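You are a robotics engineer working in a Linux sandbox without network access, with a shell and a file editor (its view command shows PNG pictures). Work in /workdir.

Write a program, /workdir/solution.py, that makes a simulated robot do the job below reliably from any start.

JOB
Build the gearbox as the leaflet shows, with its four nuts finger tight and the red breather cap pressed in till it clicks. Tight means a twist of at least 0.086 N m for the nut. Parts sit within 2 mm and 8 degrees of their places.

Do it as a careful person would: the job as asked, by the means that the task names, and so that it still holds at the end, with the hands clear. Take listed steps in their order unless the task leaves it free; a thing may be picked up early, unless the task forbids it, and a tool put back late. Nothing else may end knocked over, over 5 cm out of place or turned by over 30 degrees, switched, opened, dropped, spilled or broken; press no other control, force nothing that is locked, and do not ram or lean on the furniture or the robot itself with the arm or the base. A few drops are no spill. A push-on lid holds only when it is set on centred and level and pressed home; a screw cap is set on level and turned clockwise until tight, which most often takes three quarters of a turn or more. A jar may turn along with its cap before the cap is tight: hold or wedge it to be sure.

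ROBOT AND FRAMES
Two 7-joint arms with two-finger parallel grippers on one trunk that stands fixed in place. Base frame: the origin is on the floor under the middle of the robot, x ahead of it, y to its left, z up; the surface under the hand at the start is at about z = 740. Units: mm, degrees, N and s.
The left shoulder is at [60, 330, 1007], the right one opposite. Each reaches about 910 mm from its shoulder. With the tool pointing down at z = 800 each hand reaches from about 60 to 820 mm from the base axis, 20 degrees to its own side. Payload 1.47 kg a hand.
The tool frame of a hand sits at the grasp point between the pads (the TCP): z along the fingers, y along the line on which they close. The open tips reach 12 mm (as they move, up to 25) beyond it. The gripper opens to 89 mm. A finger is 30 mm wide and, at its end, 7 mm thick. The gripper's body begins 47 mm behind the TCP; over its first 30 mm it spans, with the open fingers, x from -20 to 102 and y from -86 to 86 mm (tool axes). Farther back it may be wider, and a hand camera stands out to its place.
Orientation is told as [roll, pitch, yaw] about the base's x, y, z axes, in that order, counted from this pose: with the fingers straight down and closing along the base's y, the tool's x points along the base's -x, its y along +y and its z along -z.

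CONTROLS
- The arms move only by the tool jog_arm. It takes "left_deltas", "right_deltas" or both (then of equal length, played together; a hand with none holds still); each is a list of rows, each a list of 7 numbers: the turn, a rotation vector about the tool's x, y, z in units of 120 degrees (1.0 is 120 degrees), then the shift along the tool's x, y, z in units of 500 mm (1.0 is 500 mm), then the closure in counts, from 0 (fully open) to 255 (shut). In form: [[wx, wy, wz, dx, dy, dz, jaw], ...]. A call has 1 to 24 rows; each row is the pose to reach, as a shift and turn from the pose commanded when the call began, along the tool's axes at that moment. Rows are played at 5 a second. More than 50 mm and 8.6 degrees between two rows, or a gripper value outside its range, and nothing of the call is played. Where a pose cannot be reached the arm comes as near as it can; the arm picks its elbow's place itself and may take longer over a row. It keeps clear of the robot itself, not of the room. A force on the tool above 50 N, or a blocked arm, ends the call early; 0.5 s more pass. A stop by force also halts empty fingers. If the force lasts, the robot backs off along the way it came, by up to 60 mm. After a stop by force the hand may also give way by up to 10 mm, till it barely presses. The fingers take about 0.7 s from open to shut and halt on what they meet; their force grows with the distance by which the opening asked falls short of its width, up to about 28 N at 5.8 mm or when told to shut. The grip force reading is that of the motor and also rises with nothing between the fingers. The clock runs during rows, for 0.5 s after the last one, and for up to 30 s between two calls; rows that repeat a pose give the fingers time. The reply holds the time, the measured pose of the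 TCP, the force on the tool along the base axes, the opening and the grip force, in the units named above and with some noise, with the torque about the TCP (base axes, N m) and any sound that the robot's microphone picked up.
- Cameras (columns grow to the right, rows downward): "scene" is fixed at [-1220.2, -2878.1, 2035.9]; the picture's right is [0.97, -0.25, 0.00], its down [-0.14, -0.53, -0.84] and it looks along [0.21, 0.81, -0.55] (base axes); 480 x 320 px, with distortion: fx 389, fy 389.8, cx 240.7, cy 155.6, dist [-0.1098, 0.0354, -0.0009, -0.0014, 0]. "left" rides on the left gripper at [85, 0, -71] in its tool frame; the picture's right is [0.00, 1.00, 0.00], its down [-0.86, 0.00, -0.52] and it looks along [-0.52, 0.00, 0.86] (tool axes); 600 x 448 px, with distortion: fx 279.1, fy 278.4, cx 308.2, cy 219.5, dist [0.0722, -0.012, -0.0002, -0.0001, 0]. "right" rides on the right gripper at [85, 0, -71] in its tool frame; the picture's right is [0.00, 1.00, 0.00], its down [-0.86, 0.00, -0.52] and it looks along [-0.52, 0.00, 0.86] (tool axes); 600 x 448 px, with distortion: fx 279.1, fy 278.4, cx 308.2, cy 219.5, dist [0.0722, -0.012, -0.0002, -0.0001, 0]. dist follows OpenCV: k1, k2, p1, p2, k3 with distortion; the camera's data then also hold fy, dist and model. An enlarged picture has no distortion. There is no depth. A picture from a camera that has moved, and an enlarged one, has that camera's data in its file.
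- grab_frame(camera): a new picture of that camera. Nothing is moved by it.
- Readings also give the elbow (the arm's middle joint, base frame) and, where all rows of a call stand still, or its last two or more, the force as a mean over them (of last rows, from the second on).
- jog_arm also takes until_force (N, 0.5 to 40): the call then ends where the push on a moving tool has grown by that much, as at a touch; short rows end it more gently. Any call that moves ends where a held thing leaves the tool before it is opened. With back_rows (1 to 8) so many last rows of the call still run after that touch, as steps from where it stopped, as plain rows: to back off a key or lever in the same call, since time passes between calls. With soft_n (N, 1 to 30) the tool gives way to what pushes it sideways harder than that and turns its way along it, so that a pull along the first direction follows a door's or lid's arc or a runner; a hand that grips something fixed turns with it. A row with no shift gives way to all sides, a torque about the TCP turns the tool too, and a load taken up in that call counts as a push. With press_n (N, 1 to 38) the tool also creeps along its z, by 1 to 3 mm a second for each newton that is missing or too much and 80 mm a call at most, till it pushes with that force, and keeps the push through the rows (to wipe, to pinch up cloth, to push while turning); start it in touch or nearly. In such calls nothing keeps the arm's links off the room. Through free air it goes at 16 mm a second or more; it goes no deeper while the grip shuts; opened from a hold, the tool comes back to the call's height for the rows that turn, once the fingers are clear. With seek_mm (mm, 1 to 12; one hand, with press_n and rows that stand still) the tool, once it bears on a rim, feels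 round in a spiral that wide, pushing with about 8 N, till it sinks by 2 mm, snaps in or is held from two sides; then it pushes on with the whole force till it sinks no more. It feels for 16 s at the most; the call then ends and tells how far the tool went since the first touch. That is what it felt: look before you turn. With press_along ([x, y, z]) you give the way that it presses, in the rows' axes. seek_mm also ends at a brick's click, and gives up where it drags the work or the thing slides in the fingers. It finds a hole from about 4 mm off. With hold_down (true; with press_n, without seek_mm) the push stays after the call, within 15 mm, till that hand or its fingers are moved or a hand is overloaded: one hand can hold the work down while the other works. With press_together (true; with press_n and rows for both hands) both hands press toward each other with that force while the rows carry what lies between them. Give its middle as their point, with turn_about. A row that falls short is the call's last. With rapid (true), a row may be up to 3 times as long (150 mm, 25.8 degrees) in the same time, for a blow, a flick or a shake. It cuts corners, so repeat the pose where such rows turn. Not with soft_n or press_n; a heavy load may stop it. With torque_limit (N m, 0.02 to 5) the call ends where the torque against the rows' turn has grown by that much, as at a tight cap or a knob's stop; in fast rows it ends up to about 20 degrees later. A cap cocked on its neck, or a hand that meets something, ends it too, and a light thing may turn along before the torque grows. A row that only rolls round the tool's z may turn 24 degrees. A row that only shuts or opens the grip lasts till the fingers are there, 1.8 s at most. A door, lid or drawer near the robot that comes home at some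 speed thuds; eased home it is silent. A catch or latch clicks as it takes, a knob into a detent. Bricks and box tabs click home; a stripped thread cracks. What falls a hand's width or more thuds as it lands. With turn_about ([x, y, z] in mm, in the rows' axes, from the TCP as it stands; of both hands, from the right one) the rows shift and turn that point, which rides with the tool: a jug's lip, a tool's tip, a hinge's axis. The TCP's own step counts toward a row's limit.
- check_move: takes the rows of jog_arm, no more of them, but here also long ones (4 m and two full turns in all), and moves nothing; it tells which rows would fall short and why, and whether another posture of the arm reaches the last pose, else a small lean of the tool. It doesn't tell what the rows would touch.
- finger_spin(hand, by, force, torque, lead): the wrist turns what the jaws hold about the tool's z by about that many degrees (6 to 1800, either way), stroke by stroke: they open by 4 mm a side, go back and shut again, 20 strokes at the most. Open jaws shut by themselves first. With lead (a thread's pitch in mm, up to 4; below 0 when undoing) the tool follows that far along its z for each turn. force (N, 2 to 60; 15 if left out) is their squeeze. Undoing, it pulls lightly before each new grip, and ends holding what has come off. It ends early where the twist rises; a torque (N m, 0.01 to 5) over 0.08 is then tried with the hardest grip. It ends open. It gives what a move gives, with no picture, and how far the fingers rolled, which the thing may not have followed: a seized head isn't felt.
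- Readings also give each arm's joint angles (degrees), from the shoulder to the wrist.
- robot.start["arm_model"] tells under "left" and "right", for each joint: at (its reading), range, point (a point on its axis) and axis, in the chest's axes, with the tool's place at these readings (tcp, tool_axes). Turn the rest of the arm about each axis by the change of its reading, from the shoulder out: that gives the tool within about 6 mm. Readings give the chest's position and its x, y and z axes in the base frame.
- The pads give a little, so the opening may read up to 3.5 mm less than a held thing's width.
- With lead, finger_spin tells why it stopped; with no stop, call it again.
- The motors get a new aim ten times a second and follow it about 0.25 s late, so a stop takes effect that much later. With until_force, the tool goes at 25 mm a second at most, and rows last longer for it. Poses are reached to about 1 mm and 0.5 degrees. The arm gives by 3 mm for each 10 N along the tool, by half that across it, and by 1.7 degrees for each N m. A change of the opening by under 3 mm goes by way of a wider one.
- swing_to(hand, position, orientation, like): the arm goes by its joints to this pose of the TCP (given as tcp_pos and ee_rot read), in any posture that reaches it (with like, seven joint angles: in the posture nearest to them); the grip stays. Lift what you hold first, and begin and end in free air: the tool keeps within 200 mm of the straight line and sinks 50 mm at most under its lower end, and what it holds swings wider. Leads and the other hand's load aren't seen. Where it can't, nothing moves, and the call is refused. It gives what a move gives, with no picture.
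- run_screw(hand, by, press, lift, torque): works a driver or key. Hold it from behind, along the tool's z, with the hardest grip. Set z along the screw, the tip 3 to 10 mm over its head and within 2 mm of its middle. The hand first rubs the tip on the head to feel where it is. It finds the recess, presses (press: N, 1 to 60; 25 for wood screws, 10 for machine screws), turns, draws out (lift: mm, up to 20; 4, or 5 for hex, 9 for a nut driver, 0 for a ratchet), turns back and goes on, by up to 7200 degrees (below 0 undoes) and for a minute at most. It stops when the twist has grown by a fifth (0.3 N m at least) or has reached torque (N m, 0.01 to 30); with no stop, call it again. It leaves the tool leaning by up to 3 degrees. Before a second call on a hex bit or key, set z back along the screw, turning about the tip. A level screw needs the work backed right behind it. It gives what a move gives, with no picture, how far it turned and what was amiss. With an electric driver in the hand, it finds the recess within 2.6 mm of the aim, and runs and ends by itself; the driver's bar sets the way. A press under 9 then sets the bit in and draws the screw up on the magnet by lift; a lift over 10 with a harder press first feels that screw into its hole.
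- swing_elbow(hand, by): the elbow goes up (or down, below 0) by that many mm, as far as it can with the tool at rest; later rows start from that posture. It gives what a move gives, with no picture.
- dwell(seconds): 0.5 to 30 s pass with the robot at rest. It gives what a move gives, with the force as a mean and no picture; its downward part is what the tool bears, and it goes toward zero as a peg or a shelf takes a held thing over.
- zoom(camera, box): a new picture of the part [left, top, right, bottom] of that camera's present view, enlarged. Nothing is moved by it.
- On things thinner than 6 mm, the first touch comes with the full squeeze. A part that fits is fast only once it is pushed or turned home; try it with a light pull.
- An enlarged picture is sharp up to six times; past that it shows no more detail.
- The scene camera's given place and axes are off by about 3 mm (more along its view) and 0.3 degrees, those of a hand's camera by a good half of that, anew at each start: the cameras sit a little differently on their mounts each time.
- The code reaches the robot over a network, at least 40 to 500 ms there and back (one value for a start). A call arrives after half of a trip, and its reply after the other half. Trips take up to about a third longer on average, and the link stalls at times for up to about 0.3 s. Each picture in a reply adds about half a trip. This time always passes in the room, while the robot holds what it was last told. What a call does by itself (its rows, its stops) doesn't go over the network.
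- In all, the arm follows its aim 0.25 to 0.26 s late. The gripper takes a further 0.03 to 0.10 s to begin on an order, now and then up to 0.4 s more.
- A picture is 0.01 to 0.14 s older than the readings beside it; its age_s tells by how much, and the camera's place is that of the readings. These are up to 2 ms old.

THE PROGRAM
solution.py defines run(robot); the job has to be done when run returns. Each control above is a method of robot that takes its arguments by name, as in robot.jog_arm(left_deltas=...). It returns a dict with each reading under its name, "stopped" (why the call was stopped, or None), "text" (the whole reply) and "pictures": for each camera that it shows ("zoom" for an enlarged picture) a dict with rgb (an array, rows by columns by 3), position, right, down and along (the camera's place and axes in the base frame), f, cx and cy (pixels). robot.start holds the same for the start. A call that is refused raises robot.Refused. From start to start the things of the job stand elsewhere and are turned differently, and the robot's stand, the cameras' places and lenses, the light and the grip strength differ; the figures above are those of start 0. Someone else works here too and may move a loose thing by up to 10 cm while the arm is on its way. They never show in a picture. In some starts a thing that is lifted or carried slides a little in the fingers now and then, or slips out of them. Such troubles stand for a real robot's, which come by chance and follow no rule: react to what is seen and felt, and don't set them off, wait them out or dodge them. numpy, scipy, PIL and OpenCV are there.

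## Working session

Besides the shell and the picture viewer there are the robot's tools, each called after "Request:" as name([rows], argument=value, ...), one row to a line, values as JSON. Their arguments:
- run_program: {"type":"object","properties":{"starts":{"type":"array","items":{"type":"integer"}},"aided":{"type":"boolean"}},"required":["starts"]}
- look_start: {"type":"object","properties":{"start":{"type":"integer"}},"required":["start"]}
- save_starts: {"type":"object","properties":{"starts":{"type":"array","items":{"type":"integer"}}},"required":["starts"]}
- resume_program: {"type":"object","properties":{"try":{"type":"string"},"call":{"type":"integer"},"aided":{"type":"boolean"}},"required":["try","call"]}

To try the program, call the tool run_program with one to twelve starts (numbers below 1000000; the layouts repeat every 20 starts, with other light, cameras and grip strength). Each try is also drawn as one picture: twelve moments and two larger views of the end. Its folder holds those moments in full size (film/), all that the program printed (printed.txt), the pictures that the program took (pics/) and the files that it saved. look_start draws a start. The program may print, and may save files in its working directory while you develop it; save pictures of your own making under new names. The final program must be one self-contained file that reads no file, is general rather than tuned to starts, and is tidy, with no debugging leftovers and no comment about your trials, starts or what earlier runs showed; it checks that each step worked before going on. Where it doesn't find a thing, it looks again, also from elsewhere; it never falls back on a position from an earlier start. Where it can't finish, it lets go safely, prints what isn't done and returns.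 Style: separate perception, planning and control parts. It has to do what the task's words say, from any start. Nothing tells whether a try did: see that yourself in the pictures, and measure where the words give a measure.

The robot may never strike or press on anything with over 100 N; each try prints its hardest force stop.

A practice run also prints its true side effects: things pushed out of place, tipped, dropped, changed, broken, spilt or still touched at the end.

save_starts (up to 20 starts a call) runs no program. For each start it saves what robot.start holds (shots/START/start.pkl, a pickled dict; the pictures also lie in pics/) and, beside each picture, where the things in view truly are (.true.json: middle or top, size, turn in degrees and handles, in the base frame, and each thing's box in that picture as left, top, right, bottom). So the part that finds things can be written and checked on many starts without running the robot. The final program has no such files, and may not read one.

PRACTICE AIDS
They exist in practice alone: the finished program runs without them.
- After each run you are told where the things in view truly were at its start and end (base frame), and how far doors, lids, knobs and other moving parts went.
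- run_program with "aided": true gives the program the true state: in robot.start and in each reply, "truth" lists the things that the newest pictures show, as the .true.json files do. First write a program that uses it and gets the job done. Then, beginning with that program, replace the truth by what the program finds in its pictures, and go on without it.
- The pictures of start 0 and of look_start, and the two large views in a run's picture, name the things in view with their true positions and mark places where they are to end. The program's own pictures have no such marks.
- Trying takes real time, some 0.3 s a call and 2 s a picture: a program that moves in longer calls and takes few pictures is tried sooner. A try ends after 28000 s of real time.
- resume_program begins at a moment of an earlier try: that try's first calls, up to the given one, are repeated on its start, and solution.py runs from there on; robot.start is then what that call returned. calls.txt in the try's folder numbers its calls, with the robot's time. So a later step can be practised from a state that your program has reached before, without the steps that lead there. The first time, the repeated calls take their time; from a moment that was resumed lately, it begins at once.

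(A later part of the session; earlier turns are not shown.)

View /workdir/view/a.png

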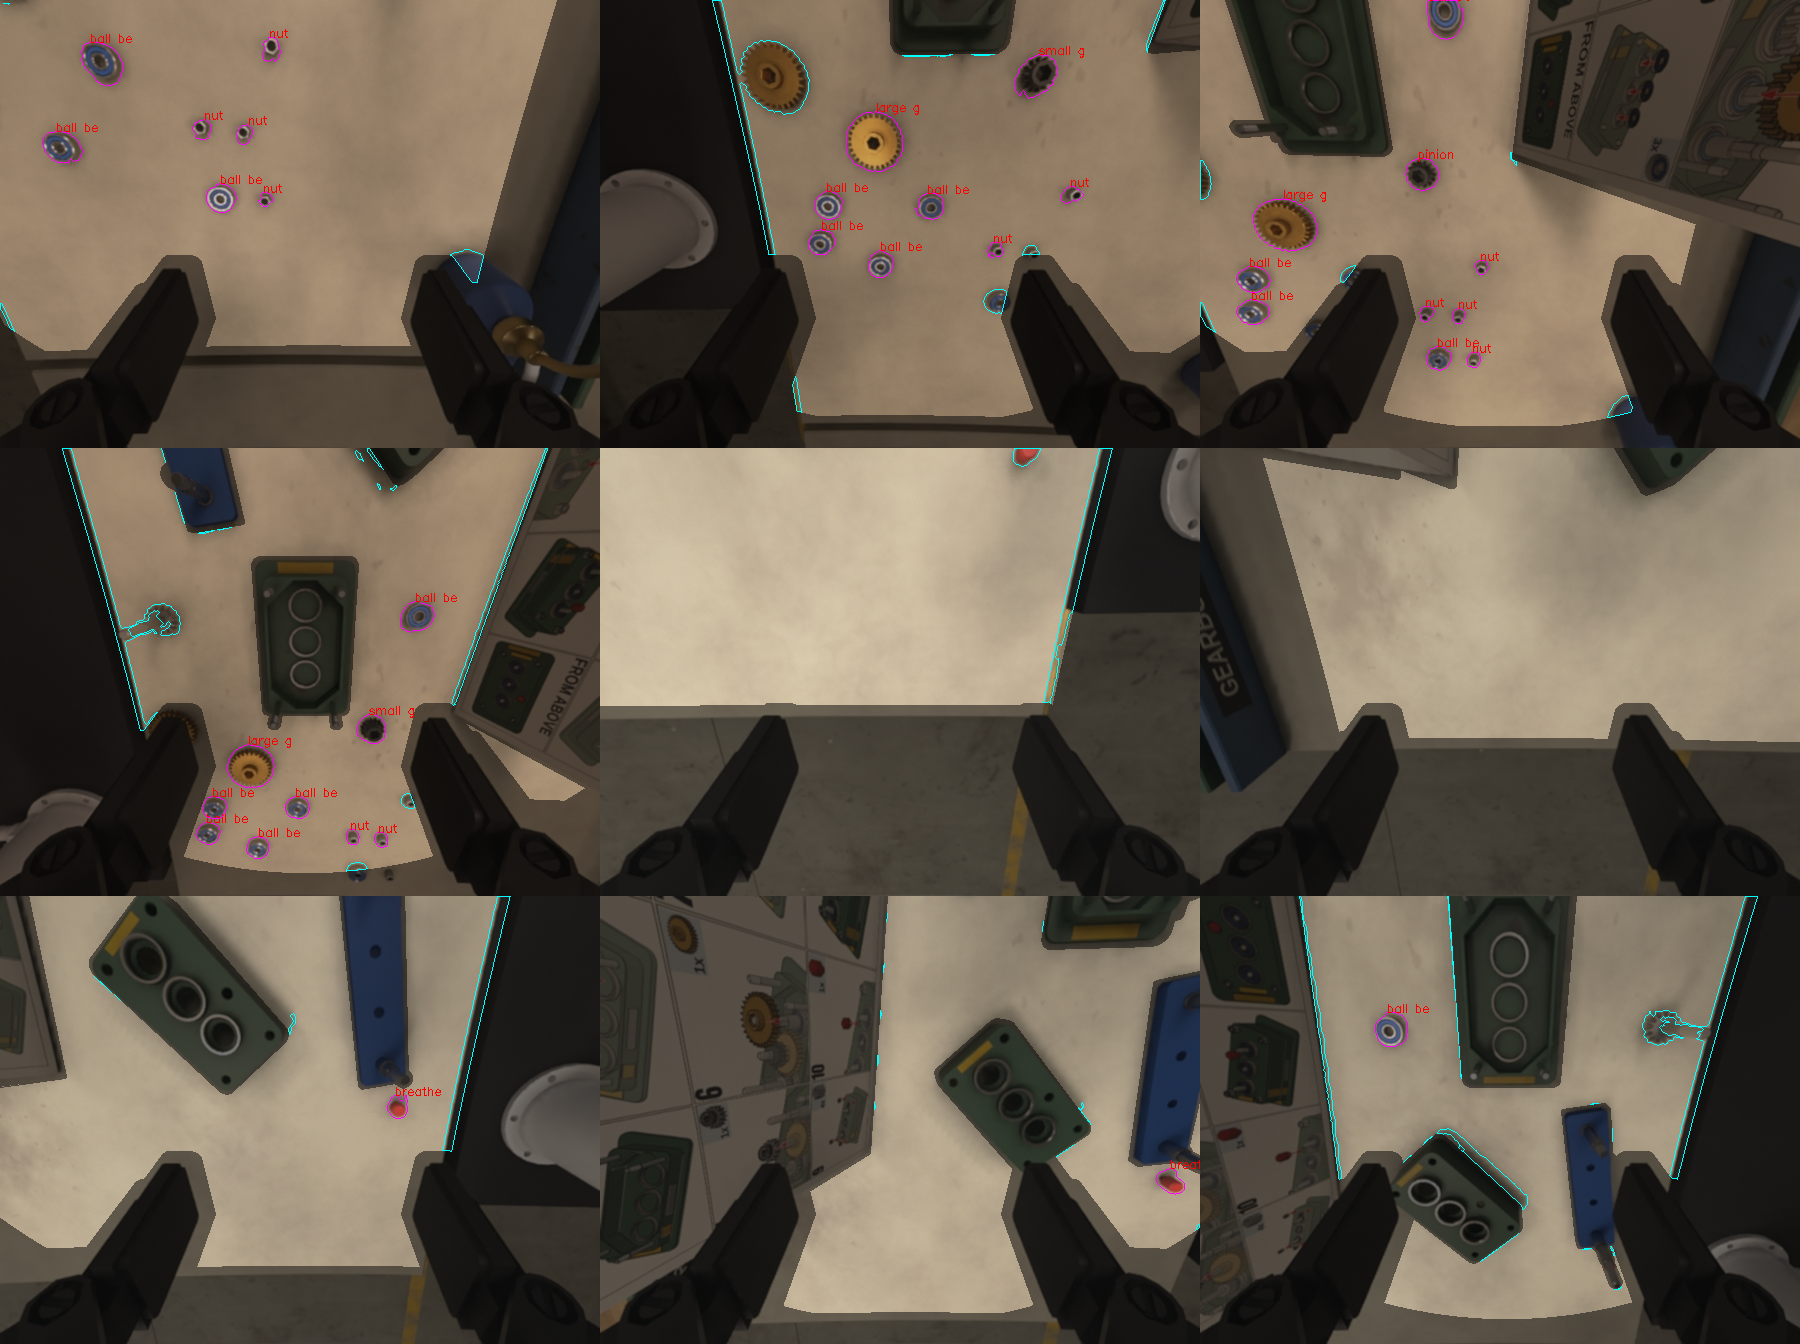

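```bash
cd /workdir && ls -la . src dev runs
```

```text
.:
total 48
drwxr-xr-x  9 agent agent 4096 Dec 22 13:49 .
drwxr-xr-x 22 root  root  4096 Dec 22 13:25 ..
drwxr-xr-x  2 agent agent 4096 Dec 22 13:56 dev
drwxr-xr-x  2 agent agent 4096 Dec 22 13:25 pics
drwxr-xr-x 16 agent agent 4096 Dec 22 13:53 runs
drwxr-xr-x 22 agent agent 4096 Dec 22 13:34 shots
-rw-r--r--  1 agent agent 6161 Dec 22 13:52 solution.py
drwxr-xr-x  2 agent agent 4096 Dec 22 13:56 src
drwxr-xr-x  3 agent agent 4096 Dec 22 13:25 start0
drwxr-xr-x  2 agent agent 4096 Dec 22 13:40 view

dev:
total 56
drwxr-xr-x 2 agent agent 4096 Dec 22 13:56 .
drwxr-xr-x 9 agent agent 4096 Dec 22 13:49 ..
-rw-r--r-- 1 agent agent 1951 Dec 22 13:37 base0.py
-rw-r--r-- 1 agent agent 3224 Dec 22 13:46 cal0.py
-rw-r--r-- 1 agent agent 1237 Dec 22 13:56 lib.py
-rw-r--r-- 1 agent agent 3507 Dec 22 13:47 meas0.py
-rw-r--r-- 1 agent agent 1816 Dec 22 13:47 meas1.py
-rw-r--r-- 1 agent agent 1394 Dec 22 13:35 montage.py
-rw-r--r-- 1 agent agent 1198 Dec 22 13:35 montage2.py
-rw-r--r-- 1 agent agent  371 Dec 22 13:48 sv.py
-rw-r--r-- 1 agent agent 1626 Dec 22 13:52 t_head.py
-rw-r--r-- 1 agent agent 2596 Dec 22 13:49 t_survey.py
-rw-r--r-- 1 agent agent 2031 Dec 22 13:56 test_survey.py
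-rw-r--r-- 1 agent agent  675 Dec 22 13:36 tile.py

runs:
total 64
drwxr-xr-x 16 agent agent 4096 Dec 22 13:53 .
drwxr-xr-x  9 agent agent 4096 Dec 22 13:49 ..
drwxr-xr-x  3 agent agent 4096 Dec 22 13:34 002_start1
drwxr-xr-x  4 agent agent 4096 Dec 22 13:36 003_start0
drwxr-xr-x  4 agent agent 4096 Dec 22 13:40 004_start0
drwxr-xr-x  4 agent agent 4096 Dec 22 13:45 005_start0
drwxr-xr-x  4 agent agent 4096 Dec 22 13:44 005_start1
drwxr-xr-x  4 agent agent 4096 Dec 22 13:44 005_start9
drwxr-xr-x  4 agent agent 4096 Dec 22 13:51 006_start10
drwxr-xr-x  4 agent agent 4096 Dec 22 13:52 006_start13
drwxr-xr-x  4 agent agent 4096 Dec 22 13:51 006_start15
drwxr-xr-x  4 agent agent 4096 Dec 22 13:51 006_start17
drwxr-xr-x  4 agent agent 4096 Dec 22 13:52 006_start4
drwxr-xr-x  4 agent agent 4096 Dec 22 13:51 006_start7
drwxr-xr-x  4 agent agent 4096 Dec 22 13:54 007_start0
drwxr-xr-x  4 agent agent 4096 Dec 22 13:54 007_start1

src:
total 44
drwxr-xr-x 2 agent agent  4096 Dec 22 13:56 .
drwxr-xr-x 9 agent agent  4096 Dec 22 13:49 ..
-rw-r--r-- 1 agent agent  3376 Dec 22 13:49 a_geometry.py
-rw-r--r-- 1 agent agent  9408 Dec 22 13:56 b_parts.py
-rw-r--r-- 1 agent agent 18636 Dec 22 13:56 c_perception.py
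```

```bash
cd /workdir && cat src/a_geometry.py src/b_parts.py
```

```text
"""Builds the two-stage gearbox of the leaflet with two arms and their hand cameras.

The file has five parts: geometry, perception, planning, control and the job itself.
Lengths are in mm, angles in degrees and forces in N. A frame is a 4 x 4 matrix; a hand
pose is the vector [x, y, z, roll, pitch, yaw] with a yaw that is not wrapped.
"""
from dataclasses import dataclass

import cv2
import numpy as np
from scipy.optimize import least_squares
from scipy.spatial.transform import Rotation


# ======================================================================================
# Geometry
# ======================================================================================

UP = np.array([0.0, 0.0, 1.0])


def frame(position=(0, 0, 0), yaw=0.0, pitch=0.0, roll=0.0):
    result = np.eye(4)
    result[:3, :3] = Rotation.from_euler("xyz", [roll, pitch, yaw], degrees=True).as_matrix()
    result[:3, 3] = position
    return result


def nudge(change):
    """The frame of a small change: a shift and a rotation vector."""
    result = np.eye(4)
    result[:3, :3] = Rotation.from_rotvec(change[3:], degrees=True).as_matrix()
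    result[:3, 3] = change[:3]
    return result


def change_between(first, second):
    """The shift and rotation vector, in the first frame's axes, that lead to the second."""
    step = np.linalg.inv(first) @ second
    return np.r_[step[:3, 3], Rotation.from_matrix(step[:3, :3]).as_rotvec(degrees=True)]


def apply(placed, points):
    return np.asarray(points, float) @ placed[:3, :3].T + placed[:3, 3]


def raised(placed, by):
    return frame((0, 0, by)) @ placed


def heading(placed):
    return float(np.degrees(np.arctan2(placed[1, 0], placed[0, 0])))


def lean(placed):
    return float(np.degrees(np.arccos(np.clip(placed[2, 2], -1, 1))))


def apart(first, second):
    """The level distance between two frames."""
    return float(np.linalg.norm(first[:2, 3] - second[:2, 3]))


def wrap(angle, period=360.0):
    return (angle + period / 2) % period - period / 2


def unit(vectors):
    return vectors / np.maximum(np.linalg.norm(vectors, axis=-1, keepdims=True), 1e-9)


def spokes(angles):
    radians = np.radians(np.asarray(angles, float))
    return np.stack([np.cos(radians), np.sin(radians), np.zeros_like(radians)], axis=-1)


FINGERS_DOWN = np.diag([-1.0, 1.0, -1.0, 1.0])
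CAMERA_MOUNT = frame((85.1, 0, -71.3), pitch=-31.1) @ frame(yaw=90)
FULL_OPENING = 89.0
SIDE_SIGN = {"left": 1.0, "right": -1.0}


def tool_frame(pose):
    return frame(pose[:3], pose[5], pose[4], pose[3]) @ FINGERS_DOWN


def tool_pose(tool, near_yaw):
    """The hand pose of a tool frame, with its yaw on the branch next to near_yaw."""
    roll, pitch, yaw = Rotation.from_matrix((tool @ FINGERS_DOWN)[:3, :3]).as_euler(
        "xyz", degrees=True)
    return np.r_[tool[:3, 3], roll, pitch, near_yaw + wrap(yaw - near_yaw)]


def above(pose, by):
    return pose + np.array([0, 0, by, 0, 0, 0.0])


def tip_reach(opening):
    """How far the fingertips stand beyond the TCP; they swing on 55 mm links."""
    return float(np.sqrt(55.0 ** 2 - (opening / 2 - 9.0) ** 2) - 29.85)


def shoulder(side):
    return np.array([60.0, 330.0 * SIDE_SIGN[side], 1007.0])


def bearing_from_shoulder(side, position):
    offset = np.asarray(position)[:2] - shoulder(side)[:2]
    return float(np.degrees(np.arctan2(offset[1], offset[0])))


@dataclass
class Solid:
    """A box with rounded upright corners about the origin of a frame; also serves as cylinder."""
    placed: np.ndarray
    half: np.ndarray
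    rounding: float = 0.0

    def moved(self, by):
        return Solid(by @ self.placed, self.half, self.rounding)

    def distance(self, points):
        beyond = np.abs((points - self.placed[:3, 3]) @ self.placed[:3, :3]) - self.half
        x, y, z = beyond[..., 0] + self.rounding, beyond[..., 1] + self.rounding, beyond[..., 2]
        level = (np.hypot(np.maximum(x, 0), np.maximum(y, 0))
                 + np.minimum(np.maximum(x, y), 0) - self.rounding)
        return (np.hypot(np.maximum(level, 0), np.maximum(z, 0))
                + np.minimum(np.maximum(level, z), 0))

    def hull(self, margin):
        around = spokes(np.arange(15, 360, 30))
        rim = np.sign(around) * (self.half - self.rounding) + around * (self.rounding + margin)
        return apply(self.placed, np.vstack([rim - UP * self.half, rim + UP * self.half]))


def box(half_x, half_y, bottom, top, centre=(0, 0), rounding=0.0):
    return Solid(frame((*centre, (bottom + top) / 2)),
                 np.array([half_x, half_y, (top - bottom) / 2]), rounding)


def cylinder(radius, bottom, top, centre=(0, 0)):
    return box(radius, radius, bottom, top, centre, radius)


# An edge is a row of six numbers: a point and the direction in which the edge runs there.

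def circle(radius, height, centre=(0, 0), count=48):
    outward = spokes(np.arange(count) * 360 / count)
    return np.hstack([outward * radius + [*centre, height], np.cross(UP, outward)])


def line(start, end, count):
    start, end = np.asarray(start, float), np.asarray(end, float)
    points = start + np.outer(np.arange(1, count + 1) / (count + 1), end - start)
    return np.hstack([points, np.tile(unit(end - start), (count, 1))])


def polygon(corners, count):
    return np.vstack([line(a, b, count) for a, b in zip(corners, np.roll(corners, -1, axis=0))])


def rectangle(half_x, half_y, height, centre=(0, 0), count=16):
    signs = np.array([[1, 1, 0], [-1, 1, 0], [-1, -1, 0], [1, -1, 0]])
    return polygon(signs * [half_x, half_y, 0] + [*centre, height], count)


def hexagon(radius, height, count=8):
    return polygon(spokes(np.arange(0, 360, 60)) * radius + UP * height, count)


def hexagon_ribs(radius, bottom, top, count):
    return np.vstack([line(corner + UP * bottom, corner + UP * top, count)
                      for corner in spokes(np.arange(0, 360, 60)) * radius])


def teeth(number, root, tip, height, phase):
    knee = tip - 1.9
    tooth = np.vstack([line((a, side * wide, height), (b, side * narrow, height), 1)
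                       for side in (-1, 1)
                       for a, wide, b, narrow in ((root, 1.1, knee, 1.1), (knee, 1.1, tip, 0.4))])
    gap = moved_edges(circle(root, height, count=1), frame(yaw=180 / number))
    return np.vstack([moved_edges(np.vstack([tooth, gap]), frame(yaw=(k + phase) * 360 / number))
                      for k in range(number)])


def moved_edges(edges, by):
    return np.hstack([apply(by, edges[:, :3]), edges[:, 3:] @ by[:3, :3].T])


@dataclass(eq=False)
class Kind:
    """What a sort of thing looks like and how it is held, about the middle of its foot."""
    name: str
    edges: list
    solids: list
    level: float                # the height of its most telling edges
    period: float = 0.0         # the turn after which it fits again; 0 where it is round
    look_period: float = 0.0    # the turn after which it looks the same again
    flanks: tuple = ()          # radius, bottom and top of the cylinders whose outline shows
    grip_width: float = 0.0
    grip_height: float = 0.0    # where the fingertips end

    @property
    def height(self):
        return max(solid.placed[2, 3] + solid.half[2] for solid in self.solids)

    @property
    def radius(self):
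        return max(max(solid.half[:2]) for solid in self.solids)


# The case and the cover have their y axis along the shafts, toward the yellow mark.
BENCH_HEIGHT = 740.0
SEATS = ((0.0, 48.0), (0.0, 6.0), (0.0, -36.0))
STUDS = ((-33.2, -68.2), (33.2, 68.2), (33.2, -68.2), (-33.2, 68.2))
BREATHER_HOLE = (31.0, -15.0)
CASE_FLOOR, CASE_RINGS, CASE_RIM, STUD_TOP = 8.0, 12.0, 28.0, 75.0
COVER_PLATE, COVER_SEAT, COVER_RINGS = 38.0, 39.2, 47.3
SHAFT_COLLAR, HEXAGON_TOP, SHAFT_SHOULDER = 8.0, 49.5, 55.5
TOOTH_HEIGHT, GEAR_HEIGHT = 12.0, 20.5
THREAD_PITCH = 1.25


def seat_rings(height):
    return [circle(radius, height, seat) for seat in SEATS for radius in (16.25, 18.65)]


def hexagon_shaft(name, collar_top, length):
    return Kind(
        name,
        [circle(3.3, length, count=24), circle(4.7, length - 1.5, count=24),
         circle(5.7, SHAFT_SHOULDER - 0.5, count=24), circle(8.3, collar_top),
         circle(8.3, SHAFT_COLLAR), hexagon(6.8, collar_top, 6), hexagon(6.8, HEXAGON_TOP, 6),
         hexagon_ribs(6.8, collar_top, HEXAGON_TOP, 14)],
        [cylinder(4.7, 0, length - 1.5), cylinder(3.3, 0, length),
         cylinder(8.3, SHAFT_COLLAR, collar_top), cylinder(5.8, collar_top, SHAFT_SHOULDER - 0.5)],
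        level=HEXAGON_TOP, period=60, look_period=60,
        flanks=((4.7, SHAFT_SHOULDER, length - 1.5), (8.3, SHAFT_COLLAR, collar_top)),
        grip_width=11.8, grip_height=34.0)


def gear(name, number, root, tip, phase):
    return Kind(
        name,
        [hexagon(7.7, GEAR_HEIGHT, 12), circle(11.0, GEAR_HEIGHT),
         teeth(number, root, tip, TOOTH_HEIGHT, phase)],
        [cylinder(tip, 0, TOOTH_HEIGHT), cylinder(11.0, 0, GEAR_HEIGHT)],
        level=GEAR_HEIGHT, period=60, look_period=180, grip_width=22.0, grip_height=13.5)


BEARING = Kind(
    "ball bearing", [circle(radius, 9.0) for radius in (5.8, 7.1, 8.5, 11.7, 13.1, 14.3)],
    [cylinder(15.0, 0, 9.0)], level=9.0, grip_width=30.0, grip_height=3.5)
PINION_SHAFT = Kind(
    "pinion shaft",
    [circle(3.3, 85.0, count=24), circle(4.7, 83.5, count=24), teeth(14, 11.3, 15.6, 22.0, 0)],
    [cylinder(4.7, 0, 83.5), cylinder(3.3, 0, 85.0), cylinder(15.6, 10.0, 22.0),
     cylinder(5.8, 22.0, SHAFT_SHOULDER)],
    level=22.0, look_period=360 / 14,
    flanks=((4.7, SHAFT_SHOULDER, 83.5), (5.8, 22.0, SHAFT_SHOULDER)),
    grip_width=11.6, grip_height=34.0)
SHORT_SHAFT = hexagon_shaft("short shaft", 10.0, 69.0)
LONG_SHAFT = hexagon_shaft("long shaft", 30.5, 85.0)
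LARGE_GEAR = gear("large gear", 28, 25.4, 29.8, 0.5)
SMALL_GEAR = gear("small gear", 14, 11.3, 15.6, 0)
NUT = Kind(
    "nut", [hexagon(7.45, 11.5), circle(4.3, 11.7, count=36), hexagon(7.45, 0.5),
            hexagon_ribs(7.45, 0.5, 11.5, 6)],
    [cylinder(6.5, 0.5, 11.5)], level=11.5, period=60, look_period=60,
    grip_width=13.0, grip_height=4.0)
CAP = Kind(
    "breather cap", [circle(6.5, 22.0), circle(8.0, 20.5), circle(8.0, 8.5)],
    [cylinder(8.0, 8.5, 20.5), cylinder(6.5, 7.0, 22.0), cylinder(4.3, 0, 7.0)],
    level=22.0, flanks=((8.0, 8.5, 20.5),), grip_width=16.0, grip_height=12.0)
COVER = Kind(
    "cover",
    seat_rings(COVER_RINGS) + [rectangle(20.3, 3.4, COVER_PLATE, (0, 73.9), 10)]
    + [circle(5.0, COVER_PLATE, hole, 20) for hole in (*STUDS, BREATHER_HOLE)],
    [box(45, 80, 0, COVER_PLATE, rounding=8)]
    + [cylinder(18.65, COVER_PLATE, COVER_RINGS, seat) for seat in SEATS],
    level=COVER_RINGS, period=360, look_period=360, grip_width=37.3, grip_height=39.5)
CASE = Kind(
    "gear case", seat_rings(CASE_RINGS) + [rectangle(30.2, 3.0, CASE_FLOOR, (0, 89.2), 8)]
    + [circle(2.7, STUD_TOP, stud, 12) for stud in STUDS],
    [box(55, 95, 0, CASE_FLOOR, rounding=8)]
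    + [box(2.2, 80, 0, CASE_RIM, (x, 0)) for x in (-42.8, 42.8)]
    + [box(45, 2.2, 0, CASE_RIM, (0, y)) for y in (-77.8, 77.8)]
    + [cylinder(11, 0, CASE_RIM, stud) for stud in STUDS]
    + [cylinder(3.8, 0, STUD_TOP, stud) for stud in STUDS],
    level=CASE_RINGS, look_period=360)
BLOCK = Kind(
    "shaft block",
    [rectangle(25, 105, 13.0, count=30)] + [circle(5.5, 13.0, (0, y), 20) for y in (-27.5, 27.5)],
    [box(25, 105, 0, 13.0)], level=13.0, look_period=180)
BLOCK_SOCKETS = ((0.0, -82.5, 5.0), (0.0, 82.5, 5.0))
LEAFLET = Kind(
    "leaflet", [line((0, -212, 0), (0, 212, 0), 200)],
    [box(3, 215, 0, 310, (3, 0)).moved(frame(pitch=30)), box(40, 215, 0, 200, (155, 0)),
     box(70, 215, 0, 95, (125, 0))], level=0.0)


@dataclass(eq=False)
class Thing:
    kind: Kind
    placed: np.ndarray

    @property
    def position(self):
        return self.placed[:3, 3]

    @property
    def solids(self):
        return [solid.moved(self.placed) for solid in self.kind.solids]


def solids_of(things):
    return [solid for thing in things for solid in thing.solids]


def finger_solids(opening):
    """The pads, their backings and their links, in the tool frame."""
    tip, gap = tip_reach(opening), opening / 2
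    return [solid for side in (-1, 1) for solid in (
        box(15, 3.5, tip - 39, tip, (0, side * (gap + 3.5))),
        box(9, 3.5, tip - 39, tip - 8, (0, side * (gap + 10.5))),
        box(14, 17, tip - 62, tip - 37, (0, side * (gap + 15))))]


def hand_solids(opening):
    """The fingers, the gripper's body, its camera and the wrist, in the tool frame."""
    return finger_solids(opening) + [
        box(14, opening / 2 + 42, -85, -44), box(26, 44, -80, -46), box(42, 52, -230, -77),
        box(58, 18, -120, -75), box(18, 18, -100, -53, (86, 0)), box(20, 8, -120, -75, (55, 0))]
```

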